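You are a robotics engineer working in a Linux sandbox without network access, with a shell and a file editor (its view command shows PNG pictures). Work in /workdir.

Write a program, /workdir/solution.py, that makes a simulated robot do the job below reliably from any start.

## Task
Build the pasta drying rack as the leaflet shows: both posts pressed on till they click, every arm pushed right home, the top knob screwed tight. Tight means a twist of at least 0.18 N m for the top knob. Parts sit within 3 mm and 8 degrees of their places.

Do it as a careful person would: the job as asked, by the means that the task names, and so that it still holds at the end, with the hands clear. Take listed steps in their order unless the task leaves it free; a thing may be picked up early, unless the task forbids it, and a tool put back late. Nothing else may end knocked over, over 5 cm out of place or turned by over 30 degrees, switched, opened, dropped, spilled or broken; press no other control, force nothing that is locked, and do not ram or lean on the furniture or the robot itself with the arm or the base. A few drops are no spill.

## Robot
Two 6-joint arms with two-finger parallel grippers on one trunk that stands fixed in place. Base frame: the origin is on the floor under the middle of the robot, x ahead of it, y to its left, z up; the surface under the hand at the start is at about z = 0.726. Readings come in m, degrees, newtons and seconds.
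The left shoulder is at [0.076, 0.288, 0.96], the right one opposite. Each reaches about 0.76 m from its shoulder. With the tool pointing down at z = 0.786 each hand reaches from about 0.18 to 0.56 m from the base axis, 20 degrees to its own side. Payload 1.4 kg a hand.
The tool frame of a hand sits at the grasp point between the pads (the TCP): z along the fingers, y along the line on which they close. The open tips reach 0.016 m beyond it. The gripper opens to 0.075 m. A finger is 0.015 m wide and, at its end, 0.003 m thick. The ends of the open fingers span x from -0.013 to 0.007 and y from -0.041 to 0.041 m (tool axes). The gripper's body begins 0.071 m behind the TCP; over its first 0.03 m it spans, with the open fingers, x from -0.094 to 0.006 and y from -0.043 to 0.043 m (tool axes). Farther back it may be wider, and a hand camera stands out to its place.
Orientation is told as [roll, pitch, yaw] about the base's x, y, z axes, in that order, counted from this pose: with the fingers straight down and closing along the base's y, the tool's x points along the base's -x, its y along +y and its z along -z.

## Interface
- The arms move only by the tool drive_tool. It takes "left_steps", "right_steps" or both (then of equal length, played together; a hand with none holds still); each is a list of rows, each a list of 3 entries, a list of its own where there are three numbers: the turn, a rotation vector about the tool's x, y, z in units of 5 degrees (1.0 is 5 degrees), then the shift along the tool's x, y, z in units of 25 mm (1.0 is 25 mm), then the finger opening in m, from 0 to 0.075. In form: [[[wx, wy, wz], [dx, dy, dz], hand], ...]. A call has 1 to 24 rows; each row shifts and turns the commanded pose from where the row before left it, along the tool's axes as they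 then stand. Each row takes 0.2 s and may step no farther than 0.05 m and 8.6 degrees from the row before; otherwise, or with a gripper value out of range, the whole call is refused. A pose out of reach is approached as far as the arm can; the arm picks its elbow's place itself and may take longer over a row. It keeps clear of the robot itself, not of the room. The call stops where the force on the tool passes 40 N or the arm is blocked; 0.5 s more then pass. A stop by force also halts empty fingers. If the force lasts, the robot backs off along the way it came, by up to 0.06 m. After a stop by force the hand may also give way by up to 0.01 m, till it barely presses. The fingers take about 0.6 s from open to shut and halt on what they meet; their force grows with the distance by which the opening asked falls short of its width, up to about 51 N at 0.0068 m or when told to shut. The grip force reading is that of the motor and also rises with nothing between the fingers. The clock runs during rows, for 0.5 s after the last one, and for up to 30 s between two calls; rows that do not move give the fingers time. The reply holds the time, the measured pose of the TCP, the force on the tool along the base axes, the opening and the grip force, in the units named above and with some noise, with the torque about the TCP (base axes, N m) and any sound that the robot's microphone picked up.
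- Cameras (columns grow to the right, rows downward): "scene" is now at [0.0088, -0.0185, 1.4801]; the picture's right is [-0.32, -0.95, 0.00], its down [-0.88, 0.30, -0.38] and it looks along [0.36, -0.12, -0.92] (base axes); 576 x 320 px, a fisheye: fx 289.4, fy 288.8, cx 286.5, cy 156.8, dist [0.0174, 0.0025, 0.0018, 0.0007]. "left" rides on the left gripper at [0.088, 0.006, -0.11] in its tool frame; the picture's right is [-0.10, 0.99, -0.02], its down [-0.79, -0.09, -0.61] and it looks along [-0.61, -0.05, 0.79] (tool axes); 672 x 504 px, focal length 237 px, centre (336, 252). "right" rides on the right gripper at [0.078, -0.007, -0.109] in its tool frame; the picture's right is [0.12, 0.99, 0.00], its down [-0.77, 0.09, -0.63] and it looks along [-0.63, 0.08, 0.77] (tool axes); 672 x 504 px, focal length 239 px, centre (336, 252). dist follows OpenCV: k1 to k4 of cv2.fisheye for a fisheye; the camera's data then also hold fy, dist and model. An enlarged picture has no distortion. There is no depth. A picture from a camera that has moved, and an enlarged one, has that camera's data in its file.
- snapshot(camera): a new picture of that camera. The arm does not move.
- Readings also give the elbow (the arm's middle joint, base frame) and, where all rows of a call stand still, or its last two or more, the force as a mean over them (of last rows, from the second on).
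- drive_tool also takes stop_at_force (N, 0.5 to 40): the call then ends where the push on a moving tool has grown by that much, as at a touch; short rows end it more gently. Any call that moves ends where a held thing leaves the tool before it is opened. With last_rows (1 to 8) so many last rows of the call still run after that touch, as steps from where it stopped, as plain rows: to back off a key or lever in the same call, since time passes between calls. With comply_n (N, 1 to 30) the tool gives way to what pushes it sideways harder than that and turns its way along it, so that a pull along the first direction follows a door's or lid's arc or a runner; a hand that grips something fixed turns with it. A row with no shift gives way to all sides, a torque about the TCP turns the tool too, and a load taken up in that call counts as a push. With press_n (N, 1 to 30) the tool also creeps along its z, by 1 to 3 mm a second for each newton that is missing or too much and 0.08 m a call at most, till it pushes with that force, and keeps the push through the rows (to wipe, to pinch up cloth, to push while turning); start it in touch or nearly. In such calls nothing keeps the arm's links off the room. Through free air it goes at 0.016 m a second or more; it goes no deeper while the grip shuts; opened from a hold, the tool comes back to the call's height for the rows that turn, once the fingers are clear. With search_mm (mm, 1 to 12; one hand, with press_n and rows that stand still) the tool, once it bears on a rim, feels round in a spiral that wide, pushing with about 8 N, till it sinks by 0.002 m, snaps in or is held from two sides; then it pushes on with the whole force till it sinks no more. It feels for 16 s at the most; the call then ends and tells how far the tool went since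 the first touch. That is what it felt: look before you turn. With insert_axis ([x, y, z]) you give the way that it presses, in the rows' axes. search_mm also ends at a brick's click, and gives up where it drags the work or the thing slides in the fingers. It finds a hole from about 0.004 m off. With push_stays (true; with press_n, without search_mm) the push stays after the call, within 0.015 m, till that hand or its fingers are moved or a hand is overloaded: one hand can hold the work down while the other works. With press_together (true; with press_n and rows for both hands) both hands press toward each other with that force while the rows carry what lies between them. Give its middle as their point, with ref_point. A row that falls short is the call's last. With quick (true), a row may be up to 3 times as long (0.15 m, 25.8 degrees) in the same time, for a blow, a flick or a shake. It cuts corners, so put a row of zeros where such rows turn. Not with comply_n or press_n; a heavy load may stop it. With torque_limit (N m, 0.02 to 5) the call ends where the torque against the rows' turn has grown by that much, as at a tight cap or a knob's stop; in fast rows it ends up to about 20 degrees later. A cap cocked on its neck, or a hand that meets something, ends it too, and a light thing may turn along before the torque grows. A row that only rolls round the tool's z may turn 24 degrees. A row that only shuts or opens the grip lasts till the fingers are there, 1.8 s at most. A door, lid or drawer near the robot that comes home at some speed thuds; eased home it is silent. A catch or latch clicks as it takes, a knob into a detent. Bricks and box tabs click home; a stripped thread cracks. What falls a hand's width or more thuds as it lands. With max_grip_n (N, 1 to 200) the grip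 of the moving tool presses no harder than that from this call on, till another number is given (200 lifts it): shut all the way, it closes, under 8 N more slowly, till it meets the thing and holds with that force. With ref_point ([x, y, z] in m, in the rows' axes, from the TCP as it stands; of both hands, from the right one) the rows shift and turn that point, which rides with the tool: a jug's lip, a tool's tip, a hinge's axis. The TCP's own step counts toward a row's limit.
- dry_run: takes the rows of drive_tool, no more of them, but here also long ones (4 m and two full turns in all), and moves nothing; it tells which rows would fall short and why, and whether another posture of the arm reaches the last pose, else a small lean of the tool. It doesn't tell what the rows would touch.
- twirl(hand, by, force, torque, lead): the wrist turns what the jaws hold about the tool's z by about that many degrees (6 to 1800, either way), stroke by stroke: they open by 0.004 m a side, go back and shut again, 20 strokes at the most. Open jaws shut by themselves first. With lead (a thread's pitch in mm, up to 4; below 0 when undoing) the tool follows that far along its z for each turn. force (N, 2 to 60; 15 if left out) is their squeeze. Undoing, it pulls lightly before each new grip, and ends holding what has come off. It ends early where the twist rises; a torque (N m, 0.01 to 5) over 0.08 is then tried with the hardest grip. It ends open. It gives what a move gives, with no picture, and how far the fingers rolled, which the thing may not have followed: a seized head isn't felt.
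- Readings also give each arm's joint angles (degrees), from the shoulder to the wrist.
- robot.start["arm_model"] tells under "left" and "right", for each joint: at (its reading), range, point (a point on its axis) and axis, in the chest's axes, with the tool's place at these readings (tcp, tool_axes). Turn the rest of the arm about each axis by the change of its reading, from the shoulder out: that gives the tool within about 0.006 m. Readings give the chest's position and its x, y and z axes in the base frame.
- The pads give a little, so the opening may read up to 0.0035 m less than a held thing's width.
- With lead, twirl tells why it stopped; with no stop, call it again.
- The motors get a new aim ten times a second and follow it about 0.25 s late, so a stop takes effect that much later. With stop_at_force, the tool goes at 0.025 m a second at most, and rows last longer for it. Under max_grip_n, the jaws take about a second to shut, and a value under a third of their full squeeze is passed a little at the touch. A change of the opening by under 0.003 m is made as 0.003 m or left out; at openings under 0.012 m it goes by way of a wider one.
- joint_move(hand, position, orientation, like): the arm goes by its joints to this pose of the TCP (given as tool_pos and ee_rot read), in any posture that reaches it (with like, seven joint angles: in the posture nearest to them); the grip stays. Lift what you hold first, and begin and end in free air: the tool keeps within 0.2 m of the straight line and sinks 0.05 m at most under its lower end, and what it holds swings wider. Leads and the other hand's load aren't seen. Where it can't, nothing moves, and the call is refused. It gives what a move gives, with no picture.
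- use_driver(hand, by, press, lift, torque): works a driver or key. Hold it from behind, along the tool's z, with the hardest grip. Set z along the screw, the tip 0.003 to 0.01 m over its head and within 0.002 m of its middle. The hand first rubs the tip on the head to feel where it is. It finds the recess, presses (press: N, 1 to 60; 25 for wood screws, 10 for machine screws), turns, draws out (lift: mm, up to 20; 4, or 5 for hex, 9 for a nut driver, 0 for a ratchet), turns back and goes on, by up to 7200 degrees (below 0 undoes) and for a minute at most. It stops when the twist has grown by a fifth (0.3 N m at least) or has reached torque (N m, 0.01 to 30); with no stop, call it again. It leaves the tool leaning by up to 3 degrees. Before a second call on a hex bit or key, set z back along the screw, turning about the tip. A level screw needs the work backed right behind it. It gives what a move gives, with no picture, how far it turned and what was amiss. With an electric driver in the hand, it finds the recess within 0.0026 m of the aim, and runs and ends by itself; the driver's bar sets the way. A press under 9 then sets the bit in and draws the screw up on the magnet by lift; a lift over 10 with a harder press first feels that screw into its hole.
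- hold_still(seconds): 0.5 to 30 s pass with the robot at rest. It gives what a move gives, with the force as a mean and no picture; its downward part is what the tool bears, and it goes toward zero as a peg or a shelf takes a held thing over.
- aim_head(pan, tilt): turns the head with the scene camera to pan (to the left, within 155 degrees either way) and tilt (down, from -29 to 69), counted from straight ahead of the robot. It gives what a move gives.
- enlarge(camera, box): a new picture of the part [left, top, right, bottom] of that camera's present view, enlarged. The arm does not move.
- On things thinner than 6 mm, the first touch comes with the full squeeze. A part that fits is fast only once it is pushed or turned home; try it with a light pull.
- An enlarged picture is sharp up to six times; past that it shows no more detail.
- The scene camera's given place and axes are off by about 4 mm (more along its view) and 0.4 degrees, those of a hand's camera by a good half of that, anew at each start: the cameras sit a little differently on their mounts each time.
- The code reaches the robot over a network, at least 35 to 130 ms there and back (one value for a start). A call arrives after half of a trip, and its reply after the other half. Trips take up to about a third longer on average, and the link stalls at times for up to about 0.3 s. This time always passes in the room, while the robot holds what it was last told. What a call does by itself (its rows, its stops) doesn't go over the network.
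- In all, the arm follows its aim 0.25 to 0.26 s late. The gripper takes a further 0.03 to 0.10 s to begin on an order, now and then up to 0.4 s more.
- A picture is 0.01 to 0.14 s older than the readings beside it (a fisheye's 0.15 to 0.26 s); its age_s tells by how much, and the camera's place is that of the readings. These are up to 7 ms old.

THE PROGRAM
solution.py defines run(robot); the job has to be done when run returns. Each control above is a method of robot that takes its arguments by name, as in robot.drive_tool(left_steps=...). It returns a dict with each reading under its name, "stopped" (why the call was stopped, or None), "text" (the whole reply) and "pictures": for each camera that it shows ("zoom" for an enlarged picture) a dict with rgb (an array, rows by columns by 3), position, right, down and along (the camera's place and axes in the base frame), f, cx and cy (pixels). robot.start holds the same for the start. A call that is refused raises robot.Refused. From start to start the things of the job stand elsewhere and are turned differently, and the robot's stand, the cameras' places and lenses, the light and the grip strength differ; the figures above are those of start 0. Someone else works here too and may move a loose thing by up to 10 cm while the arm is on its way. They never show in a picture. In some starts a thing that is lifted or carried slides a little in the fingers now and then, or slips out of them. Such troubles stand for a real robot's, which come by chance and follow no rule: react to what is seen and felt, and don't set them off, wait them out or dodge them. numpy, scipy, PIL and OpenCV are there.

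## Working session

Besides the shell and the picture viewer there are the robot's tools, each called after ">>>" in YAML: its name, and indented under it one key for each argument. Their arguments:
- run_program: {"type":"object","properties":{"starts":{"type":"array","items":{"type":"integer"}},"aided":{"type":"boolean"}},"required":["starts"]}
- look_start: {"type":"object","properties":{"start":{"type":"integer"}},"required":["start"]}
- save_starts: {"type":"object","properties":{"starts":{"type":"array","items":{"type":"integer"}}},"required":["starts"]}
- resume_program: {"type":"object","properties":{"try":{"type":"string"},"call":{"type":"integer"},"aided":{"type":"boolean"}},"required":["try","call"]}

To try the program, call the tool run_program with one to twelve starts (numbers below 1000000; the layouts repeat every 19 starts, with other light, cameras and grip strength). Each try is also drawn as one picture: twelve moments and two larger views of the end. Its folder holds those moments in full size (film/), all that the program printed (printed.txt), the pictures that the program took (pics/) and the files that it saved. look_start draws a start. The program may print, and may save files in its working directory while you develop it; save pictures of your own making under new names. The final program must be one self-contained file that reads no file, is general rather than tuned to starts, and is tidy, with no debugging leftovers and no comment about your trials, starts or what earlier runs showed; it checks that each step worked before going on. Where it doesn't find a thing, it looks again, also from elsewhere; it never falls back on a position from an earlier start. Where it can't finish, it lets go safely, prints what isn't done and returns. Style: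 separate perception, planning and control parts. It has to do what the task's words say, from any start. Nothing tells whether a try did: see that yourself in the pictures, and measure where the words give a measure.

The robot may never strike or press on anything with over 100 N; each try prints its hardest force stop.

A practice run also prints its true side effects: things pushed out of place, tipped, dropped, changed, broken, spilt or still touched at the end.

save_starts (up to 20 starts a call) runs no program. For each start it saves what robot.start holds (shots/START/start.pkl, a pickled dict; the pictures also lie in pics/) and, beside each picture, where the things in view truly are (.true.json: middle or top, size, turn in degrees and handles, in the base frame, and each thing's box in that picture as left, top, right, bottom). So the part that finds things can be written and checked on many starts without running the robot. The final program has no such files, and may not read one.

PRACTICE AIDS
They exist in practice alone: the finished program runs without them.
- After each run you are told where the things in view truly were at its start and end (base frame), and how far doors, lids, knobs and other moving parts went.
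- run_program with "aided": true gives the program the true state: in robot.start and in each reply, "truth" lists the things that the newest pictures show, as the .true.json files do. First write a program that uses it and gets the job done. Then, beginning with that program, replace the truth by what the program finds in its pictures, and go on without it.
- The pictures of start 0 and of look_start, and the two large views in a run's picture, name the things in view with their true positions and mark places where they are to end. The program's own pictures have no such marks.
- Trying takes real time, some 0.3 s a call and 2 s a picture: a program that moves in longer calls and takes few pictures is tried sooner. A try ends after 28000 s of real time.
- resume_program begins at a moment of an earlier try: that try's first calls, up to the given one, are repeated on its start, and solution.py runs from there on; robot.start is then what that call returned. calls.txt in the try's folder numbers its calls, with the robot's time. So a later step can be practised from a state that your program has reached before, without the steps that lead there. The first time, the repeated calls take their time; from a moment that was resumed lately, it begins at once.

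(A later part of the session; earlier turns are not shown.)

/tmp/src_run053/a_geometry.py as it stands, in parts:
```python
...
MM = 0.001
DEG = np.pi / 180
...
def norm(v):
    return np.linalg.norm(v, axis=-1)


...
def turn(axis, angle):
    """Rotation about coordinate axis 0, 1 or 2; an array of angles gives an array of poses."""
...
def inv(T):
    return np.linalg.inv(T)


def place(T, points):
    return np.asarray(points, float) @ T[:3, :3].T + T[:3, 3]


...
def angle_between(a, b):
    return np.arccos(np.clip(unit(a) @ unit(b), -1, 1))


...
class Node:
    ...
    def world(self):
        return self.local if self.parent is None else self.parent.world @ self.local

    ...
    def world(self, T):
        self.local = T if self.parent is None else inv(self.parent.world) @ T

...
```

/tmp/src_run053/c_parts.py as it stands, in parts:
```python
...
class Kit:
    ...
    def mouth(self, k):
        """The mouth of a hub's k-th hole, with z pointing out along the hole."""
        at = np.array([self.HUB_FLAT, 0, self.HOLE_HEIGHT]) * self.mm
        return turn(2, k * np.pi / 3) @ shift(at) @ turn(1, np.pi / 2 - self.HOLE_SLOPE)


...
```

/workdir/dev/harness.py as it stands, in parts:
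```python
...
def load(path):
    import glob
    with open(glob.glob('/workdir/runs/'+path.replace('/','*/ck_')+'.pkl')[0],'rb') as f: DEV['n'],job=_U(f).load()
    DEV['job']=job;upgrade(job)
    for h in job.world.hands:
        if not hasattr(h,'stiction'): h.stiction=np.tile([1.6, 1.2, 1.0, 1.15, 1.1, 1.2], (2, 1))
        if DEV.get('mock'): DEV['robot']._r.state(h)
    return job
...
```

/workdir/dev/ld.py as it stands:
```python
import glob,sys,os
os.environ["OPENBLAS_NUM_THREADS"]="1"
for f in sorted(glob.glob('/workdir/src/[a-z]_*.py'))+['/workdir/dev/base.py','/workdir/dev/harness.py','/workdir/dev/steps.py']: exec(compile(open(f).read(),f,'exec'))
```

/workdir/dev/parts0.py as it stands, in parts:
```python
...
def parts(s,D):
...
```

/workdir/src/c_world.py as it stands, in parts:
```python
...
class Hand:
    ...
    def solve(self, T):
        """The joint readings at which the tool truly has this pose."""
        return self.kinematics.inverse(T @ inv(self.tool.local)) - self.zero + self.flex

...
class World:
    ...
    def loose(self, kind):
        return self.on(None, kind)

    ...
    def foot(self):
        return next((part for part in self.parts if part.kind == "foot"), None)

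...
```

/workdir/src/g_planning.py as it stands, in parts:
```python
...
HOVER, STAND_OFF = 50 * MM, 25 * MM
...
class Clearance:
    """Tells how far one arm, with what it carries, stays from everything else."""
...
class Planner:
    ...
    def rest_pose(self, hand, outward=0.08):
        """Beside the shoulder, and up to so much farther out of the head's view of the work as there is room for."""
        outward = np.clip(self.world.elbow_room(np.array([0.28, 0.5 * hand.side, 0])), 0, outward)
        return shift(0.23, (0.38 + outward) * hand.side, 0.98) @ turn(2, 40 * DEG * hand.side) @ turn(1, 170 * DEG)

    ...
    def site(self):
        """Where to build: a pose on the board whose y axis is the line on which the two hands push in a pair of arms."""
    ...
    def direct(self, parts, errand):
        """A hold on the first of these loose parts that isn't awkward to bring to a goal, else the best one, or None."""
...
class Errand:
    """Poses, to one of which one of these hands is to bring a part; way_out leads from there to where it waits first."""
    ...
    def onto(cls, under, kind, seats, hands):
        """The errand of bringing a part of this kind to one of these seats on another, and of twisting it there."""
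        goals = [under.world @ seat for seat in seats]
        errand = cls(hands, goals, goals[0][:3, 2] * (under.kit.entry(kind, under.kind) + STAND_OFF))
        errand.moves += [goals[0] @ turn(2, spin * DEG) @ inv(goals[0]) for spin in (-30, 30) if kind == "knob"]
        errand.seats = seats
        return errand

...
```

```bash
cd /workdir && cat > dev/q5.py <<'E'
exec(open('/workdir/dev/ld.py').read())
runs='053_start228 053_start229 053_start230 051_start212 053_start232 053_start233 051_start215 053_start235 053_start236 053_start237 051_start219 051_start220 051_start221 053_start241 051_start223 053_start243 053_start244 051_start226 053_start246'.split()
os.chdir('/tmp/mock')
for r in runs[int(sys.argv[1])::2]:
    job=load(r+'/cal');w=job.world;p=job.planner;out=[]
    for h in w.hands:
        T=p.rest_pose(h);q=h.solve(T);q0=h.solve(p.rest_pose(h,0))
        out.append('%s y=%.3f cl=%.0f cl0=%.0f'%(h.name[0],T[1,3],Clearance(w,h)(q)[0]/MM,Clearance(w,h)(q0)[0]/MM))
    t=time.time()
    e=Errand(w.hands,[job.site@turn(2,y*DEG) for y in range(30,360,60)],HOVER*Z)
    hd=p.direct([w.foot],e);out.append('foot %.1f'%(hd.cost if hd else 99))
    w.foot.world=job.site@turn(2,30*DEG);under=w.foot;post=None
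    for kind in ('long post','hub','short post','hub','knob'):
        u={'long post':w.foot}.get(kind,under)
        e=Errand.onto(u,kind,w.kit.seats(kind,u.kind),w.hands);parts=w.loose(kind)
        hd=p.direct(parts,e);out.append('%s %.1f'%(kind[:4],hd.cost if hd else 99))
        part=hd.part if hd else parts[0];part.parent=u;part.seat=part.local=e.seats[0];part.home=True
        if 'post' in kind: under=part
        if kind=='hub' and u.kind=='long post':
            cs=[]
            for h in w.hands:
                hole=min(range(6),key=lambda k:angle_between((part.world@w.kit.mouth(k))[:3,2],h.side*job.site[:3,1]))
                seats=[w.kit.seats('arm','hub')[hole]@turn(2,s*DEG) for s in (0,-10,10)]
                e=Errand.onto(part,'arm',seats,[h])
                arms=sorted([a for a in w.loose('arm') if np.sign(place(inv(job.site),a.middle)[1])==h.side],key=lambda a:norm(a.middle-job.site[:3,3]))
                for a in (arms[0],arms[-1]):
                    hd=p.direct([a],e);cs.append('%.0f'%(hd.cost if hd else 99))
            out.append('arms '+','.join(cs))
    print(r[-3:],*out,'%.0fs'%(time.time()-t),flush=True)
E
(python dev/q5.py 0 > /tmp/q5a.txt 2>&1 &) ; python dev/q5.py 1 > /tmp/q5b.txt 2>&1; sleep 5; cat /tmp/q5a.txt /tmp/q5b.txt
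```

```text
228 l y=0.460 cl=30 cl0=30 r y=-0.460 cl=12 cl0=30 foot 1.4 long 2.6 hub 0.3 arms 1,1,1,5 shor 99.0 hub 0.6 knob 1.0 2s
230 l y=0.460 cl=30 cl0=30 r y=-0.380 cl=19 cl0=19 foot 1.2 long 8.2 hub 0.3 arms 4,3,1,1 shor 7.0 hub 0.6 knob 1.1 2s
232 l y=0.380 cl=17 cl0=17 r y=-0.460 cl=30 cl0=30 foot 1.3 long 9.0 hub 0.6 arms 2,1,3,3 shor 0.7 hub 0.4 knob 1.4 3s
215 l y=0.405 cl=16 cl0=30 r y=-0.460 cl=30 cl0=30 foot 1.1 long 99.0 hub 0.5 arms 99,5,4,2 shor 0.5 hub 0.5 knob 0.8 7s
236 l y=0.460 cl=30 cl0=30 r y=-0.411 cl=21 cl0=30 foot 1.2 long 8.1 hub 0.3 arms 4,4,2,2 shor 11.6 hub 0.5 knob 1.0 3s
219 l y=0.433 cl=18 cl0=30 r y=-0.460 cl=30 cl0=30 foot 1.3 long 14.1 hub 0.4 arms 1,1,1,3 shor 12.9 hub 0.4 knob 1.0 3s
221 l y=0.460 cl=30 cl0=30 r y=-0.380 cl=17 cl0=17 foot 1.1 long 3.8 hub 0.5 arms 3,2,1,1 shor 8.5 hub 0.3 knob 0.8 1s
229 l y=0.380 cl=17 cl0=17 r y=-0.460 cl=30 cl0=30 foot 1.2 long 7.8 hub 0.5 arms 1,1,4,3 shor 2.7 hub 0.4 knob 1.0 2s
212 l y=0.427 cl=26 cl0=30 r y=-0.460 cl=30 cl0=30 foot 1.1 long 2.2 hub 0.7 arms 1,1,4,4 shor 22.5 hub 0.4 knob 0.9 3s
233 l y=0.460 cl=30 cl0=30 r y=-0.392 cl=24 cl0=30 foot 1.2 long 3.8 hub 2.1 arms 2,3,1,1 shor 99.0 hub 0.4 knob 1.2 1s
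235 l y=0.429 cl=17 cl0=30 r y=-0.460 cl=30 cl0=30 foot 1.1 long 21.0 hub 0.3 arms 5,5,4,4 shor 2.4 hub 0.4 knob 1.0 4s
237 l y=0.460 cl=30 cl0=30 r y=-0.415 cl=25 cl0=30 foot 1.3 long 99.0 hub 0.3 arms 1,1,1,1 shor 12.2 hub 0.4 knob 1.1 1s
220 l y=0.417 cl=21 cl0=30 r y=-0.460 cl=30 cl0=30 foot 1.2 long 15.0 hub 0.4 arms 1,1,2,5 shor 99.0 hub 0.4 knob 1.2 2s
241 l y=0.460 cl=30 cl0=30 r y=-0.404 cl=17 cl0=30 foot 1.2 long 3.2 hub 0.5 arms 1,1,0,1 shor 0.7 hub 0.7 knob 1.0 1s
243 l y=0.460 cl=30 cl0=30 r y=-0.444 cl=24 cl0=30 foot 1.2 long 99.0 hub 0.4 arms 4,4,1,1 shor 1.7 hub 0.3 knob 0.9 1s
226 l y=0.460 cl=30 cl0=30 r y=-0.439 cl=14 cl0=30 foot 1.5 long 6.7 hub 0.4 arms 1,1,1,1 shor 0.7 hub 0.5 knob 1.1 1s
```

```bash
cd /workdir && cat /tmp/q5a.txt | tail -3; sed 's#exec(open(./workdir/dev/ld.py.).read())#exec(open("/workdir/dev/ld.py").read().replace("/workdir/src/","/tmp/src_run053/"))#; s/p.rest_pose(h,0)/p.rest_pose(h)/' dev/q5.py > /tmp/q5old.py; ls /tmp/src_run053; (python /tmp/q5old.py 0 > /tmp/q5c.txt 2>&1 &) ; python /tmp/q5old.py 1 > /tmp/q5d.txt 2>&1; sleep 12; cat /tmp/q5c.txt /tmp/q5d.txt | sed 's/ l y.*foot/ foot/'
```

```text
219 l y=0.433 cl=18 cl0=30 r y=-0.460 cl=30 cl0=30 foot 1.3 long 14.1 hub 0.4 arms 1,1,1,3 shor 12.9 hub 0.4 knob 1.0 3s
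221 l y=0.460 cl=30 cl0=30 r y=-0.380 cl=17 cl0=17 foot 1.1 long 3.8 hub 0.5 arms 3,2,1,1 shor 8.5 hub 0.3 knob 0.8 1s
223 l y=0.460 cl=30 cl0=30 r y=-0.460 cl=20 cl0=30 foot 1.1 long 23.9 hub 0.3 arms 1,1,1,5 shor 99.0 hub 0.4 knob 1.0 2s
a_geometry.py
b_shapes.py
c_parts.py
c_world.py
d_vision.py
e_survey.py
f_eyes.py
g_planning.py
h_control.py
i_skills.py
j_job.py
228 foot 1.4 long 2.6 hub 0.3 arms 1,1,1,5 shor 99.0 hub 0.6 knob 1.0 1s
230 foot 1.2 long 6.4 hub 0.3 arms 4,3,1,1 shor 7.0 hub 0.6 knob 1.1 1s
232 foot 1.3 long 9.0 hub 0.6 arms 2,1,3,3 shor 0.7 hub 0.4 knob 1.4 2s
215 foot 1.1 long 99.0 hub 0.5 arms 99,5,4,2 shor 0.5 hub 0.5 knob 0.8 5s
236 foot 1.2 long 8.1 hub 0.3 arms 4,4,2,2 shor 11.6 hub 0.5 knob 1.0 2s
219 foot 1.3 long 14.1 hub 0.4 arms 1,1,1,3 shor 12.9 hub 0.4 knob 1.0 2s
221 foot 1.1 long 3.8 hub 0.5 arms 3,2,1,1 shor 8.5 hub 0.3 knob 0.8 1s
223 foot 1.1 long 23.9 hub 0.3 arms 1,1,1,5 shor 99.0 hub 0.4 knob 1.0 2s
244 foot 1.1 long 6.2 hub 0.6 arms 4,5,5,5 shor 3.8 hub 0.4 knob 1.2 2s
246 foot 1.3 long 14.0 hub 0.3 arms 1,3,1,1 shor 18.0 hub 0.4 knob 1.0 1s
229 foot 1.2 long 7.8 hub 0.5 arms 1,1,4,3 shor 2.7 hub 0.4 knob 1.0 2s
212 foot 1.1 long 2.2 hub 0.7 arms 1,1,4,4 shor 22.5 hub 0.4 knob 0.9 2s
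233 foot 1.2 long 3.8 hub 2.1 arms 2,3,1,1 shor 99.0 hub 0.4 knob 1.2 1s
235 foot 1.1 long 21.0 hub 0.3 arms 5,5,4,4 shor 2.4 hub 0.4 knob 1.0 2s
237 foot 1.3 long 99.0 hub 0.3 arms 1,1,1,1 shor 12.2 hub 0.4 knob 1.1 1s
220 foot 1.2 long 15.0 hub 0.4 arms 1,1,2,5 shor 99.0 hub 0.4 knob 1.2 1s
241 foot 1.2 long 3.2 hub 0.5 arms 1,1,0,1 shor 0.7 hub 0.7 knob 1.0 1s
243 foot 1.2 long 99.0 hub 0.4 arms 4,4,1,1 shor 1.7 hub 0.3 knob 0.9 1s
226 foot 1.5 long 6.7 hub 0.4 arms 1,1,1,1 shor 0.7 hub 0.5 knob 1.1 1s
```

```bash
cd /workdir && dev/mk && rm -rf /tmp/src_run054 && cp -r src /tmp/src_run054 && df -h . | tail -1
```

```text
/dev/vda        252G   31G   51G  39% /
```

>>> run_program:
  starts: [248,249,250,251,253,254,256,257,258,259,261,265]

```text
start 248: the program ran to its end; ended at 1996 s after 1171 calls; force stops 0; side effects: none; picture: runs/054_start248/film.png
truly, at the start (base frame, m): rack foot middle [0.348, -0.105, 0.759], turned 73.0 degrees; six-sided hub middle [0.53, -0.269, 0.751], turned -111.0 degrees; drying arm middle [0.398, -0.022, 0.757], turned 163.0 degrees; drying arm middle [0.409, 0.016, 0.757], turned 163.0 degrees; drying arm middle [0.421, 0.053, 0.757], turned 163.0 degrees; drying arm middle [0.432, 0.091, 0.757], turned -16.0 degrees; drying arm middle [0.443, 0.129, 0.757], turned 163.0 degrees; drying arm middle [0.454, 0.166, 0.757], turned 163.0 degrees; six-sided hub middle [0.42, -0.497, 0.755], turned -42.0 degrees; drying arm middle [0.313, -0.308, 0.757], turned 163.0 degrees; drying arm middle [0.302, -0.346, 0.757], turned 163.0 degrees; drying arm middle [0.296, -0.37, 0.757], turned 163.0 degrees; drying arm middle [0.279, -0.421, 0.757], turned 163.0 degrees; drying arm middle [0.268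, -0.459, 0.757], turned -16.0 degrees; drying arm middle [0.257, -0.496, 0.757], turned 163.0 degrees; long post middle [0.468, -0.198, 0.756], turned -16.0 degrees
truly, at the end (base frame, m): rack foot middle [0.325, -0.137, 0.759], turned -106.0 degrees; six-sided hub middle [0.325, -0.137, 0.914], turned 18.0 degrees; drying arm middle [0.247, -0.161, 0.919], turned -163.0 degrees; drying arm middle [0.306, -0.217, 0.92], turned -104.0 degrees; drying arm middle [0.385, -0.192, 0.92], turned -43.0 degrees; drying arm middle [0.345, -0.216, 0.982], turned 104.0 degrees; drying arm middle [0.403, -0.16, 0.982], turned -16.0 degrees; drying arm middle [0.384, -0.081, 0.982], turned 43.0 degrees; six-sided hub middle [0.325, -0.137, 0.976], turned -76.0 degrees; drying arm middle [0.402, -0.113, 0.919], turned -163.0 degrees; drying arm middle [0.344, -0.058, 0.919], turned -104.0 degrees; drying arm middle [0.265, -0.082, 0.919], turned -43.0 degrees; drying arm middle [0.306, -0.058, 0.982], turned -77.0 degrees; drying arm middle [0.247, -0.114, 0.982], turned 163.0 degrees; drying arm middle [0.266, -0.193, 0.982], turned -137.0 degrees; long post middle [0.325, -0.137, 0.85], turned -164.0 degrees
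#1171 undone:

start 249: the program ran to its end; ended at 2245 s after 1433 calls; force stops 0; side effects: none; picture: runs/054_start249/film.png
truly, at the start (base frame, m): rack foot middle [0.304, 0.129, 0.752], turned -24.0 degrees; six-sided hub middle [0.389, 0.441, 0.748], turned -113.0 degrees; drying arm middle [0.287, 0.302, 0.75], turned -161.0 degrees; drying arm middle [0.274, 0.339, 0.75], turned -161.0 degrees; drying arm middle [0.262, 0.377, 0.75], turned -161.0 degrees; drying arm middle [0.249, 0.414, 0.75], turned -161.0 degrees; drying arm middle [0.236, 0.451, 0.75], turned -161.0 degrees; drying arm middle [0.223, 0.488, 0.75], turned -161.0 degrees; six-sided hub middle [0.552, -0.066, 0.748], turned 59.0 degrees; drying arm middle [0.385, 0.02, 0.75], turned -161.0 degrees; drying arm middle [0.397, -0.017, 0.75], turned -161.0 degrees; drying arm middle [0.41, -0.055, 0.75], turned -161.0 degrees; drying arm middle [0.423, -0.092, 0.75], turned -161.0 degrees; drying arm middle [0.447, -0.125, 0.75], turned 19.0 degrees; drying arm middle [0.449, -0.166, 0.75], turned -161.0 degrees; long post middle [0.446, 0.199, 0.749], turned 19.0 degrees
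truly, at the end (base frame, m): rack foot middle [0.297, 0.153, 0.752], turned -46.0 degrees; six-sided hub middle [0.297, 0.153, 0.907], turned -49.0 degrees; drying arm middle [0.27, 0.076, 0.912], turned 71.0 degrees; drying arm middle [0.35, 0.091, 0.912], turned 131.0 degrees; drying arm middle [0.377, 0.168, 0.912], turned -170.0 degrees; drying arm middle [0.374, 0.126, 0.975], turned 160.0 degrees; drying arm middle [0.358, 0.206, 0.975], turned -139.0 degrees; drying arm middle [0.281, 0.233, 0.974], turned -79.0 degrees; six-sided hub middle [0.297, 0.153, 0.969], turned -19.0 degrees; drying arm middle [0.323, 0.23, 0.913], turned 71.0 degrees; drying arm middle [0.244, 0.215, 0.913], turned 130.0 degrees; drying arm middle [0.217, 0.139, 0.913], turned -170.0 degrees; drying arm middle [0.22, 0.18, 0.975], turned 161.0 degrees; drying arm middle [0.234, 0.1, 0.975], turned 40.0 degrees; drying arm middle [0.311, 0.073, 0.975], turned -80.0 degrees; long post middle [0.297, 0.153, 0.843], turned 71.0 degrees
#68 Trouble: the fingers missed the foot
#530 Trouble: the short post can't be brought to its seat as it is held
#566 Trouble: the short post can't be brought to its seat as it is held
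#923 Trouble: a pose was out of reach
#1433 undone:

start 250: the program ran to its end; ended at 2013 s after 1243 calls; force stops 0; side effects: none; picture: runs/054_start250/film.png
truly, at the start (base frame, m): rack foot middle [0.268, -0.024, 0.756], turned 29.0 degrees; six-sided hub middle [0.564, 0.165, 0.752], turned 67.0 degrees; drying arm middle [0.37, 0.075, 0.754], turned 166.0 degrees; drying arm middle [0.392, 0.112, 0.754], turned 166.0 degrees; drying arm middle [0.39, 0.155, 0.754], turned 166.0 degrees; drying arm middle [0.4, 0.195, 0.754], turned 166.0 degrees; drying arm middle [0.41, 0.235, 0.754], turned 165.0 degrees; drying arm middle [0.42, 0.276, 0.754], turned -14.0 degrees; six-sided hub middle [0.452, -0.411, 0.748], turned -8.0 degrees; drying arm middle [0.293, -0.231, 0.754], turned 166.0 degrees; drying arm middle [0.283, -0.272, 0.754], turned 166.0 degrees; drying arm middle [0.273, -0.312, 0.754], turned 166.0 degrees; drying arm middle [0.262, -0.352, 0.754], turned 166.0 degrees; drying arm middle [0.252, -0.392, 0.754], turned 166.0 degrees; drying arm middle [0.242, -0.432, 0.754], turned 166.0 degrees; long post middle [0.452, -0.108, 0.752], turned 166.0 degrees
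truly, at the end (base frame, m): rack foot middle [0.327, -0.072, 0.756], turned -113.0 degrees; six-sided hub middle [0.327, -0.072, 0.919], turned 133.0 degrees; drying arm middle [0.301, -0.154, 0.926], turned -108.0 degrees; drying arm middle [0.244, -0.093, 0.925], turned -166.0 degrees; drying arm middle [0.269, -0.009, 0.925], turned 132.0 degrees; drying arm middle [0.248, -0.04, 0.991], turned 157.0 degrees; drying arm middle [0.314, 0.013, 0.99], turned 99.0 degrees; drying arm middle [0.394, -0.019, 0.991], turned -142.0 degrees; six-sided hub middle [0.327, -0.072, 0.985], turned 99.0 degrees; drying arm middle [0.354, 0.009, 0.925], turned -108.0 degrees; drying arm middle [0.412, -0.053, 0.925], turned -167.0 degrees; drying arm middle [0.386, -0.136, 0.925], turned 133.0 degrees; drying arm middle [0.407, -0.105, 0.991], turned 157.0 degrees; drying arm middle [0.341, -0.157, 0.99], turned 99.0 degrees; drying arm middle [0.26, -0.126, 0.99], turned 39.0 degrees; long post middle [0.327, -0.072, 0.851], turned 70.0 degrees
#1243 undone:

start 251: the program ran to its end; ended at 2137 s after 1419 calls; force stops 0; side effects: none; picture: runs/054_start251/film.png
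truly, at the start (base frame, m): rack foot middle [0.251, -0.113, 0.756], turned 86.0 degrees; six-sided hub middle [0.502, 0.149, 0.752], turned 141.0 degrees; drying arm middle [0.329, 0.032, 0.754], turned 170.0 degrees; drying arm middle [0.347, 0.069, 0.754], turned 170.0 degrees; drying arm middle [0.339, 0.095, 0.754], turned 170.0 degrees; drying arm middle [0.35, 0.149, 0.754], turned 170.0 degrees; drying arm middle [0.358, 0.187, 0.754], turned 170.0 degrees; drying arm middle [0.365, 0.226, 0.754], turned 170.0 degrees; six-sided hub middle [0.404, -0.467, 0.752], turned -119.0 degrees; drying arm middle [0.274, -0.264, 0.754], turned 170.0 degrees; drying arm middle [0.267, -0.303, 0.754], turned 170.0 degrees; drying arm middle [0.26, -0.342, 0.754], turned -11.0 degrees; drying arm middle [0.253, -0.381, 0.754], turned 170.0 degrees; drying arm middle [0.245, -0.42, 0.754], turned 170.0 degrees; drying arm middle [0.238, -0.458, 0.754], turned 170.0 degrees; long post middle [0.418, -0.137, 0.753], turned 169.0 degrees
truly, at the end (base frame, m): rack foot middle [0.312, -0.107, 0.756], turned 124.0 degrees; six-sided hub middle [0.313, -0.107, 0.912], turned 127.0 degrees; drying arm middle [0.263, -0.042, 0.918], turned 127.0 degrees; drying arm middle [0.344, -0.031, 0.917], turned 68.0 degrees; drying arm middle [0.394, -0.098, 0.918], turned 6.0 degrees; drying arm middle [0.38, -0.061, 0.98], turned 34.0 degrees; drying arm middle [0.386, -0.142, 0.98], turned -26.0 degrees; drying arm middle [0.318, -0.189, 0.98], turned -86.0 degrees; six-sided hub middle [0.312, -0.107, 0.974], turned -26.0 degrees; drying arm middle [0.362, -0.172, 0.918], turned 127.0 degrees; drying arm middle [0.28, -0.182, 0.918], turned 67.0 degrees; drying arm middle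 [0.231, -0.116, 0.918], turned -174.0 degrees; drying arm middle [0.244, -0.152, 0.98], turned 33.0 degrees; drying arm middle [0.239, -0.071, 0.979], turned -26.0 degrees; drying arm middle [0.307, -0.025, 0.98], turned -87.0 degrees; long post middle [0.312, -0.107, 0.847], turned 125.0 degrees
#609 Trouble: the short post has slipped
#678 Trouble: the short post and its seat aren't both seen
#1419 undone:

start 253: the program ran to its end; ended at 1984 s after 1262 calls; force stops 0; side effects: none; picture: runs/054_start253/film.png
truly, at the start (base frame, m): rack foot middle [0.294, -0.028, 0.743], turned -176.0 degrees; six-sided hub middle [0.471, 0.249, 0.735], turned -112.0 degrees; drying arm middle [0.275, 0.093, 0.741], turned -177.0 degrees; drying arm middle [0.272, 0.134, 0.741], turned -177.0 degrees; drying arm middle [0.27, 0.176, 0.741], turned -177.0 degrees; drying arm middle [0.267, 0.218, 0.741], turned -177.0 degrees; drying arm middle [0.265, 0.259, 0.741], turned -177.0 degrees; drying arm middle [0.262, 0.301, 0.741], turned -177.0 degrees; six-sided hub middle [0.5, -0.308, 0.736], turned -12.0 degrees; drying arm middle [0.293, -0.225, 0.741], turned -177.0 degrees; drying arm middle [0.296, -0.266, 0.741], turned -177.0 degrees; drying arm middle [0.298, -0.308, 0.741], turned -177.0 degrees; drying arm middle [0.301, -0.35, 0.741], turned -177.0 degrees; drying arm middle [0.303, -0.391, 0.741], turned -177.0 degrees; drying arm middle [0.306, -0.433, 0.741], turned 3.0 degrees; long post middle [0.407, -0.059, 0.74], turned -176.0 degrees
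truly, at the end (base frame, m): rack foot middle [0.298, -0.067, 0.743], turned -20.0 degrees; six-sided hub middle [0.298, -0.067, 0.974], turned -166.0 degrees; drying arm middle [0.277, 0.017, 0.915], turned -76.0 degrees; drying arm middle [0.215, -0.043, 0.914], turned -16.0 degrees; drying arm middle [0.36, -0.006, 0.915], turned -135.0 degrees; drying arm middle [0.323, 0.016, 0.979], turned -106.0 degrees; drying arm middle [0.383, -0.048, 0.98], turned -167.0 degrees; drying arm middle [0.358, -0.13, 0.98], turned 133.0 degrees; six-sided hub middle [0.299, -0.067, 0.908], turned 45.0 degrees; drying arm middle [0.382, -0.09, 0.913], turned 165.0 degrees; drying arm middle [0.32, -0.151, 0.915], turned 104.0 degrees; drying arm middle [0.237, -0.128, 0.914], turned 45.0 degrees; drying arm middle [0.274, -0.15, 0.98], turned 74.0 degrees; drying arm middle [0.214, -0.087, 0.979], turned 13.0 degrees; drying arm middle [0.239, -0.004, 0.98], turned -47.0 degrees; long post middle [0.298, -0.067, 0.84], turned 163.0 degrees
#1262 undone:

start 254: the program ran to its end; ended at 2084 s after 1291 calls; force stops 0; side effects: none; picture: runs/054_start254/film.png
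truly, at the start (base frame, m): rack foot middle [0.291, -0.078, 0.747], turned 176.0 degrees; six-sided hub middle [0.49, 0.233, 0.743], turned 96.0 degrees; drying arm middle [0.308, 0.109, 0.745], turned -1.0 degrees; drying arm middle [0.309, 0.151, 0.745], turned 179.0 degrees; drying arm middle [0.309, 0.192, 0.745], turned 179.0 degrees; drying arm middle [0.31, 0.233, 0.745], turned 179.0 degrees; drying arm middle [0.31, 0.275, 0.745], turned 179.0 degrees; drying arm middle [0.311, 0.316, 0.745], turned 179.0 degrees; six-sided hub middle [0.464, -0.331, 0.743], turned 114.0 degrees; drying arm middle [0.304, -0.207, 0.745], turned -1.0 degrees; drying arm middle [0.304, -0.248, 0.745], turned 179.0 degrees; drying arm middle [0.303, -0.289, 0.745], turned 179.0 degrees; drying arm middle [0.303, -0.331, 0.745], turned 179.0 degrees; drying arm middle [0.302, -0.372, 0.745], turned 179.0 degrees; drying arm middle [0.302, -0.414, 0.745], turned 179.0 degrees; long post middle [0.429, -0.05, 0.744], turned -180.0 degrees
truly, at the end (base frame, m): rack foot middle [0.303, -0.044, 0.747], turned 26.0 degrees; six-sided hub middle [0.303, -0.044, 0.911], turned -155.0 degrees; drying arm middle [0.226, -0.082, 0.917], turned -154.0 degrees; drying arm middle [0.233, 0.006, 0.917], turned -36.0 degrees; drying arm middle [0.311, 0.041, 0.917], turned -96.0 degrees; drying arm middle [0.273, 0.037, 0.983], turned -70.0 degrees; drying arm middle [0.357, 0.023, 0.982], turned -129.0 degrees; drying arm middle [0.388, -0.057, 0.983], turned 171.0 degrees; six-sided hub middle [0.303, -0.044, 0.977], turned 171.0 degrees; drying arm middle [0.381, -0.008, 0.917], turned 25.0 degrees; drying arm middle [0.373, -0.093, 0.916], turned 145.0 degrees; drying arm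 middle [0.295, -0.13, 0.917], turned 84.0 degrees; drying arm middle [0.334, -0.124, 0.982], turned 111.0 degrees; drying arm middle [0.249, -0.111, 0.982], turned 51.0 degrees; drying arm middle [0.218, -0.031, 0.982], turned -9.0 degrees; long post middle [0.303, -0.044, 0.843], turned -157.0 degrees
#1291 undone:

start 256: the program ran to its end; ended at 2173 s after 1315 calls; force stops 0; side effects: none; picture: runs/054_start256/film.png
truly, at the start (base frame, m): rack foot middle [0.38, 0.124, 0.753], turned -2.0 degrees; six-sided hub middle [0.477, 0.519, 0.749], turned -78.0 degrees; drying arm middle [0.411, 0.288, 0.75], turned -164.0 degrees; drying arm middle [0.4, 0.328, 0.75], turned -164.0 degrees; drying arm middle [0.388, 0.367, 0.75], turned -164.0 degrees; drying arm middle [0.377, 0.407, 0.75], turned -164.0 degrees; drying arm middle [0.365, 0.446, 0.75], turned -164.0 degrees; drying arm middle [0.354, 0.485, 0.75], turned -164.0 degrees; six-sided hub middle [0.686, -0.209, 0.749], turned -15.0 degrees; drying arm middle [0.498, -0.012, 0.75], turned -164.0 degrees; drying arm middle [0.509, -0.051, 0.75], turned -164.0 degrees; drying arm middle [0.521, -0.091, 0.75], turned -164.0 degrees; drying arm middle [0.532, -0.13, 0.75], turned -164.0 degrees; drying arm middle [0.544, -0.17, 0.75], turned -164.0 degrees; drying arm middle [0.555, -0.209, 0.75], turned -164.0 degrees; long post middle [0.572, 0.172, 0.749], turned 50.0 degrees
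truly, at the end (base frame, m): rack foot middle [0.413, 0.117, 0.753], turned -53.0 degrees; six-sided hub middle [0.413, 0.117, 0.915], turned 6.0 degrees; drying arm middle [0.376, 0.04, 0.921], turned -116.0 degrees; drying arm middle [0.461, 0.047, 0.92], turned -56.0 degrees; drying arm middle [0.498, 0.124, 0.92], turned 4.0 degrees; drying arm middle [0.488, 0.075, 0.985], turned -29.0 degrees; drying arm middle [0.486, 0.161, 0.985], turned 31.0 degrees; drying arm middle [0.413, 0.202, 0.984], turned 89.0 degrees; six-sided hub middle [0.413, 0.117, 0.979], turned -88.0 degrees; drying arm middle [0.45, 0.193, 0.92], turned 63.0 degrees; drying arm middle [0.364, 0.186, 0.921], turned 125.0 degrees; drying arm middle [0.328, 0.11, 0.921], turned -176.0 degrees; drying arm middle [0.338, 0.157, 0.985], turned 151.0 degrees; drying arm middle [0.341, 0.072, 0.984], turned -149.0 degrees; drying arm middle [0.415, 0.031, 0.985], turned -89.0 degrees; long post middle [0.413, 0.117, 0.847], turned -175.0 degrees
#170 Trouble: stopped in row 7 (left hand): the held thing left the tool; the commanded pose is now the measured one
#1315 undone:

start 257: the program ran to its end; ended at 2099 s after 1230 calls; force stops 0; side effects: none; picture: runs/054_start257/film.png
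truly, at the start (base frame, m): rack foot middle [0.296, -0.091, 0.751], turned -139.0 degrees; six-sided hub middle [0.456, 0.365, 0.738], turned -89.0 degrees; drying arm middle [0.386, 0.102, 0.749], turned 178.0 degrees; drying arm middle [0.388, 0.142, 0.749], turned 178.0 degrees; drying arm middle [0.389, 0.182, 0.749], turned 178.0 degrees; drying arm middle [0.39, 0.221, 0.749], turned 178.0 degrees; drying arm middle [0.392, 0.261, 0.749], turned 178.0 degrees; drying arm middle [0.393, 0.301, 0.749], turned 178.0 degrees; six-sided hub middle [0.585, -0.322, 0.738], turned -157.0 degrees; drying arm middle [0.375, -0.201, 0.749], turned 178.0 degrees; drying arm middle [0.374, -0.241, 0.749], turned 178.0 degrees; drying arm middle [0.373, -0.281, 0.749], turned 178.0 degrees; drying arm middle [0.371, -0.32, 0.749], turned 178.0 degrees; drying arm middle [0.37, -0.36, 0.749], turned 178.0 degrees; drying arm middle [0.366, -0.384, 0.749], turned 178.0 degrees; long post middle [0.499, -0.054, 0.748], turned 180.0 degrees
truly, at the end (base frame, m): rack foot middle [0.358, -0.045, 0.751], turned -92.0 degrees; six-sided hub middle [0.358, -0.045, 0.908], turned 86.0 degrees; drying arm middle [0.284, -0.081, 0.914], turned -154.0 degrees; drying arm middle [0.352, -0.127, 0.914], turned -94.0 degrees; drying arm middle [0.426, -0.091, 0.914], turned -34.0 degrees; drying arm middle [0.39, -0.121, 0.977], turned -67.0 degrees; drying arm middle [0.44, -0.055, 0.978], turned -7.0 degrees; drying arm middle [0.408, 0.021, 0.977], turned 53.0 degrees; six-sided hub middle [0.358, -0.045, 0.971], turned 113.0 degrees; drying arm middle [0.433, -0.009, 0.914], turned 25.0 degrees; drying arm middle [0.365, 0.037, 0.914], turned 85.0 degrees; drying arm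 middle [0.29, 0.002, 0.914], turned 145.0 degrees; drying arm middle [0.323, 0.03, 0.976], turned 116.0 degrees; drying arm middle [0.276, -0.034, 0.976], turned 172.0 degrees; drying arm middle [0.308, -0.11, 0.977], turned -128.0 degrees; long post middle [0.358, -0.045, 0.843], turned -155.0 degrees
#151 Trouble: the hub isn't where it was
#1230 undone:

start 258: the program ran to its end; ended at 2202 s after 1238 calls; force stops 0; side effects: none; picture: runs/054_start258/film.png
truly, at the start (base frame, m): rack foot middle [0.336, -0.074, 0.757], turned 144.0 degrees; six-sided hub middle [0.578, -0.024, 0.75], turned 126.0 degrees; drying arm middle [0.396, 0.072, 0.755], turned 171.0 degrees; drying arm middle [0.402, 0.112, 0.755], turned 171.0 degrees; drying arm middle [0.409, 0.152, 0.755], turned 171.0 degrees; drying arm middle [0.415, 0.192, 0.755], turned 171.0 degrees; drying arm middle [0.421, 0.233, 0.755], turned 171.0 degrees; drying arm middle [0.427, 0.273, 0.755], turned 171.0 degrees; six-sided hub middle [0.495, -0.377, 0.753], turned 27.0 degrees; drying arm middle [0.35, -0.235, 0.755], turned -9.0 degrees; drying arm middle [0.344, -0.275, 0.755], turned 171.0 degrees; drying arm middle [0.338, -0.315, 0.755], turned 171.0 degrees; drying arm middle [0.332, -0.356, 0.755], turned 171.0 degrees; drying arm middle [0.326, -0.396, 0.755], turned 171.0 degrees; drying arm middle [0.32, -0.436, 0.755], turned 171.0 degrees; long post middle [0.493, -0.1, 0.754], turned -9.0 degrees
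truly, at the end (base frame, m): rack foot middle [0.349, -0.068, 0.757], turned 172.0 degrees; six-sided hub middle [0.349, -0.068, 0.982], turned 18.0 degrees; drying arm middle [0.317, 0.01, 0.924], turned 112.0 degrees; drying arm middle [0.401, -0.001, 0.924], turned 52.0 degrees; drying arm middle [0.433, -0.08, 0.924], turned -9.0 degrees; drying arm middle [0.412, -0.124, 0.988], turned -42.0 degrees; drying arm middle [0.43, -0.042, 0.988], turned 18.0 degrees; drying arm middle [0.367, 0.015, 0.988], turned 78.0 degrees; six-sided hub middle [0.349, -0.068, 0.918], turned 112.0 degrees; drying arm middle [0.384, -0.145, 0.923], turned 115.0 degrees; drying arm middle [0.297, -0.134, 0.923], turned -129.0 degrees; drying arm middle [0.266, -0.057, 0.923], turned 173.0 degrees; drying arm middle [0.288, -0.01, 0.988], turned 137.0 degrees; drying arm middle [0.269, -0.092, 0.987], turned 16.0 degrees; drying arm middle [0.33, -0.15, 0.987], turned 77.0 degrees; long post middle [0.349, -0.068, 0.851], turned -71.0 degrees
#525 Trouble: the hub isn't where it was
#560 Trouble: the hub isn't where it was
#1238 undone:

start 259: the program ran to its end; ended at 1995 s after 1267 calls; force stops 0; side effects: none; picture: runs/054_start259/film.png
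truly, at the start (base frame, m): rack foot middle [0.315, 0.119, 0.757], turned 151.0 degrees; six-sided hub middle [0.462, 0.42, 0.753], turned 73.0 degrees; drying arm middle [0.322, 0.287, 0.755], turned 10.0 degrees; drying arm middle [0.315, 0.328, 0.755], turned -170.0 degrees; drying arm middle [0.308, 0.37, 0.755], turned -170.0 degrees; drying arm middle [0.301, 0.411, 0.755], turned -170.0 degrees; drying arm middle [0.294, 0.452, 0.755], turned -170.0 degrees; drying arm middle [0.287, 0.493, 0.755], turned -170.0 degrees; six-sided hub middle [0.602, -0.134, 0.749], turned 161.0 degrees; drying arm middle [0.374, -0.026, 0.755], turned 10.0 degrees; drying arm middle [0.381, -0.067, 0.755], turned -170.0 degrees; drying arm middle [0.388, -0.108, 0.755], turned -170.0 degrees; drying arm middle [0.395, -0.149, 0.755], turned -170.0 degrees; drying arm middle [0.402, -0.19, 0.755], turned -170.0 degrees; drying arm middle [0.409, -0.231, 0.755], turned -170.0 degrees; long post middle [0.471, 0.151, 0.754], turned 8.0 degrees
truly, at the end (base frame, m): rack foot middle [0.34, 0.111, 0.757], turned 114.0 degrees; six-sided hub middle [0.34, 0.111, 0.922], turned -1.0 degrees; drying arm middle [0.298, 0.186, 0.926], turned 119.0 degrees; drying arm middle [0.385, 0.185, 0.927], turned -121.0 degrees; drying arm middle [0.426, 0.109, 0.927], turned 179.0 degrees; drying arm middle [0.411, 0.061, 0.993], turned 145.0 degrees; drying arm middle [0.418, 0.147, 0.993], turned -155.0 degrees; drying arm middle [0.347, 0.197, 0.993], turned 85.0 degrees; six-sided hub middle [0.34, 0.111, 0.987], turned 86.0 degrees; drying arm middle [0.382, 0.035, 0.927], turned 118.0 degrees; drying arm middle [0.295, 0.037, 0.928], turned -122.0 degrees; drying arm middle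 [0.254, 0.114, 0.928], turned 178.0 degrees; drying arm middle [0.269, 0.16, 0.993], turned 145.0 degrees; drying arm middle [0.261, 0.075, 0.993], turned -156.0 degrees; drying arm middle [0.332, 0.025, 0.993], turned -96.0 degrees; long post middle [0.34, 0.111, 0.853], turned -64.0 degrees
#1267 undone:

start 261: the program ran to its end; ended at 2049 s after 1229 calls; force stops 0; side effects: none; picture: runs/054_start261/film.png
truly, at the start (base frame, m): rack foot middle [0.359, -0.046, 0.741], turned 94.0 degrees; six-sided hub middle [0.583, 0.257, 0.737], turned 61.0 degrees; drying arm middle [0.424, 0.144, 0.739], turned 168.0 degrees; drying arm middle [0.432, 0.184, 0.739], turned 168.0 degrees; drying arm middle [0.441, 0.224, 0.739], turned 168.0 degrees; drying arm middle [0.449, 0.263, 0.739], turned 168.0 degrees; drying arm middle [0.457, 0.303, 0.739], turned 168.0 degrees; drying arm middle [0.465, 0.343, 0.739], turned 168.0 degrees; six-sided hub middle [0.447, -0.404, 0.737], turned -61.0 degrees; drying arm middle [0.362, -0.158, 0.739], turned 168.0 degrees; drying arm middle [0.354, -0.198, 0.739], turned 168.0 degrees; drying arm middle [0.346, -0.237, 0.739], turned 168.0 degrees; drying arm middle [0.337, -0.277, 0.739], turned 168.0 degrees; drying arm middle [0.329, -0.317, 0.739], turned 168.0 degrees; drying arm middle [0.321, -0.356, 0.739], turned 168.0 degrees; long post middle [0.511, -0.031, 0.738], turned -12.0 degrees
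truly, at the end (base frame, m): rack foot middle [0.333, 0.001, 0.741], turned -155.0 degrees; six-sided hub middle [0.333, 0.001, 0.901], turned 145.0 degrees; drying arm middle [0.257, -0.034, 0.907], turned -156.0 degrees; drying arm middle [0.265, 0.05, 0.907], turned 144.0 degrees; drying arm middle [0.341, 0.085, 0.907], turned 85.0 degrees; drying arm middle [0.298, 0.077, 0.971], turned 115.0 degrees; drying arm middle [0.382, 0.07, 0.971], turned 54.0 degrees; drying arm middle [0.417, -0.007, 0.971], turned -6.0 degrees; six-sided hub middle [0.333, 0.001, 0.965], turned -65.0 degrees; drying arm middle [0.41, 0.035, 0.907], turned 23.0 degrees; drying arm middle [0.401, -0.048, 0.907], turned -36.0 degrees; drying arm middle [0.325, -0.083, 0.907], turned -96.0 degrees; drying arm middle [0.368, -0.076, 0.971], turned -66.0 degrees; drying arm middle [0.284, -0.067, 0.971], turned 54.0 degrees; drying arm middle [0.25, 0.01, 0.971], turned -6.0 degrees; long post middle [0.333, 0.001, 0.835], turned -157.0 degrees
#1229 undone:

start 265: the program ran to its end; ended at 2359 s after 1457 calls; force stops 0; side effects: none; picture: runs/054_start265/film.png
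truly, at the start (base frame, m): rack foot middle [0.337, -0.034, 0.754], turned 89.0 degrees; six-sided hub middle [0.511, 0.241, 0.75], turned 101.0 degrees; drying arm middle [0.372, 0.103, 0.752], turned -171.0 degrees; drying arm middle [0.366, 0.143, 0.752], turned -171.0 degrees; drying arm middle [0.36, 0.184, 0.752], turned -171.0 degrees; drying arm middle [0.353, 0.225, 0.752], turned -171.0 degrees; drying arm middle [0.347, 0.265, 0.752], turned -171.0 degrees; drying arm middle [0.34, 0.306, 0.752], turned -171.0 degrees; six-sided hub middle [0.609, -0.294, 0.75], turned -68.0 degrees; drying arm middle [0.421, -0.207, 0.752], turned -171.0 degrees; drying arm middle [0.428, -0.247, 0.752], turned 10.0 degrees; drying arm middle [0.434, -0.288, 0.752], turned -171.0 degrees; drying arm middle [0.441, -0.329, 0.752], turned -171.0 degrees; drying arm middle [0.447, -0.369, 0.752], turned -171.0 degrees; drying arm middle [0.454, -0.41, 0.752], turned -171.0 degrees; long post middle [0.518, -0.033, 0.751], turned 8.0 degrees
truly, at the end (base frame, m): rack foot middle [0.328, -0.065, 0.754], turned 91.0 degrees; six-sided hub middle [0.328, -0.065, 0.917], turned 95.0 degrees; drying arm middle [0.321, 0.021, 0.923], turned 94.0 degrees; drying arm middle [0.251, -0.028, 0.923], turned 154.0 degrees; drying arm middle [0.257, -0.112, 0.923], turned -146.0 degrees; drying arm middle [0.242, -0.065, 0.988], turned 180.0 degrees; drying arm middle [0.286, -0.139, 0.988], turned -120.0 degrees; drying arm middle [0.37, -0.139, 0.988], turned -60.0 degrees; six-sided hub middle [0.328, -0.065, 0.982], turned 121.0 degrees; drying arm middle [0.334, -0.15, 0.923], turned -86.0 degrees; drying arm middle [0.405, -0.101, 0.923], turned 154.0 degrees; drying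 arm middle [0.398, -0.016, 0.923], turned 34.0 degrees; drying arm middle [0.413, -0.063, 0.987], turned 1.0 degrees; drying arm middle [0.371, 0.009, 0.988], turned 60.0 degrees; drying arm middle [0.285, 0.009, 0.988], turned 120.0 degrees; long post middle [0.328, -0.065, 0.849], turned -88.0 degrees
#114 Trouble: stopped in row 8 (left hand): the held thing left the tool; the commanded pose is now the measured one
#698 Trouble: the short post has slipped
#1457 undone:
```

```bash
cd /workdir; grep -E "leant|thud|crack" runs/054*/dev.txt | cut -c1-220; for r in runs/054*; do echo $r $(grep -c snap $r/dev.txt) $(grep -E "calibrated" $r/dev.txt | grep -o "scale [0-9.]*"); grep -E "tighten" $r/dev.txt | cut -c1-200; done; cat dev/lg; ls runs/054_start248 | grep -v -E "^(f|k)[0-9]"; head -5 runs/054_start248/calls.txt | cut -c1-300
```

```text
runs/054_start248 2 scale 0.9975
#1161 tighten 16 0.095 [0.31 0.36 0.36 0.34 0.36 0.31 0.31]
runs/054_start249 2 scale 1.0085
#1423 tighten 16 0.1 [0.23 0.33 0.2  0.1  0.2  0.25 0.21 0.2  0.27 0.3  0.28]
runs/054_start250 2 scale 1.0555
#1233 tighten 16 0.1 [0.26 0.32 0.36 0.43 0.47 0.42 0.49]
runs/054_start251 2 scale 1.0030
#1409 tighten 16 0.12 [0.21 0.22 0.32 0.35 0.42 0.4  0.34]
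runs/054_start253 2 scale 1.0652
#1252 tighten 16 0.09 [0.26 0.35 0.41 0.4  0.34 0.22 0.17 0.15 0.25 0.44]
runs/054_start254 2 scale 1.0528
#1281 tighten 16 0.09 [0.25 0.29 0.32 0.26 0.24 0.37 0.38]
runs/054_start256 2 scale 1.0426
#1305 tighten 16 0.09 [0.34 0.38 0.43 0.43 0.43 0.48 0.5 ]
runs/054_start257 2 scale 1.0025
#1220 tighten 16 0.12 [0.27 0.22 0.22 0.25 0.34 0.38 0.38]
runs/054_start258 2 scale 1.0288
#1228 tighten 16 0.09 [0.31 0.31 0.32 0.4  0.45 0.48 0.4 ]
runs/054_start259 2 scale 1.0590
#1257 tighten 16 0.11 [0.3  0.34 0.43 0.48 0.49 0.53 0.46]
runs/054_start261 2 scale 1.0318
#1219 tighten 16 0.11 [0.33 0.39 0.46 0.45 0.5  0.4  0.44]
runs/054_start265 2 scale 1.0427
#1447 tighten 16 0.1 [0.39 0.45 0.27 0.19 0.2  0.36 0.47]
#!/bin/sh
# dev/lg RUN [extra grep -v pattern]
grep -v " tap ${2:+\\|$2}" /workdir/runs/$1*/dev.txt | sed 's/np.float64//g;s/array//g;s/  */ /g;s/\[ /[/g' | cut -c1-${W:-190}
calls.txt
ck_cal.pkl
ck_end.pkl
ck_hub11.pkl
ck_hub3.pkl
ck_knob18.pkl
ck_long2.pkl
ck_pair13.pkl
ck_pair15.pkl
ck_pair17.pkl
ck_pair5.pkl
ck_pair7.pkl
ck_pair9.pkl
ck_shor10.pkl
dev.txt
film
film.png
jl.txt
pics
printed.txt
solution.py
1 1.7 s joint_move
2 2.8 s joint_move
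3 4.2 s aim_head
4 5.4 s hold_still
5 5.4 s enlarge
```

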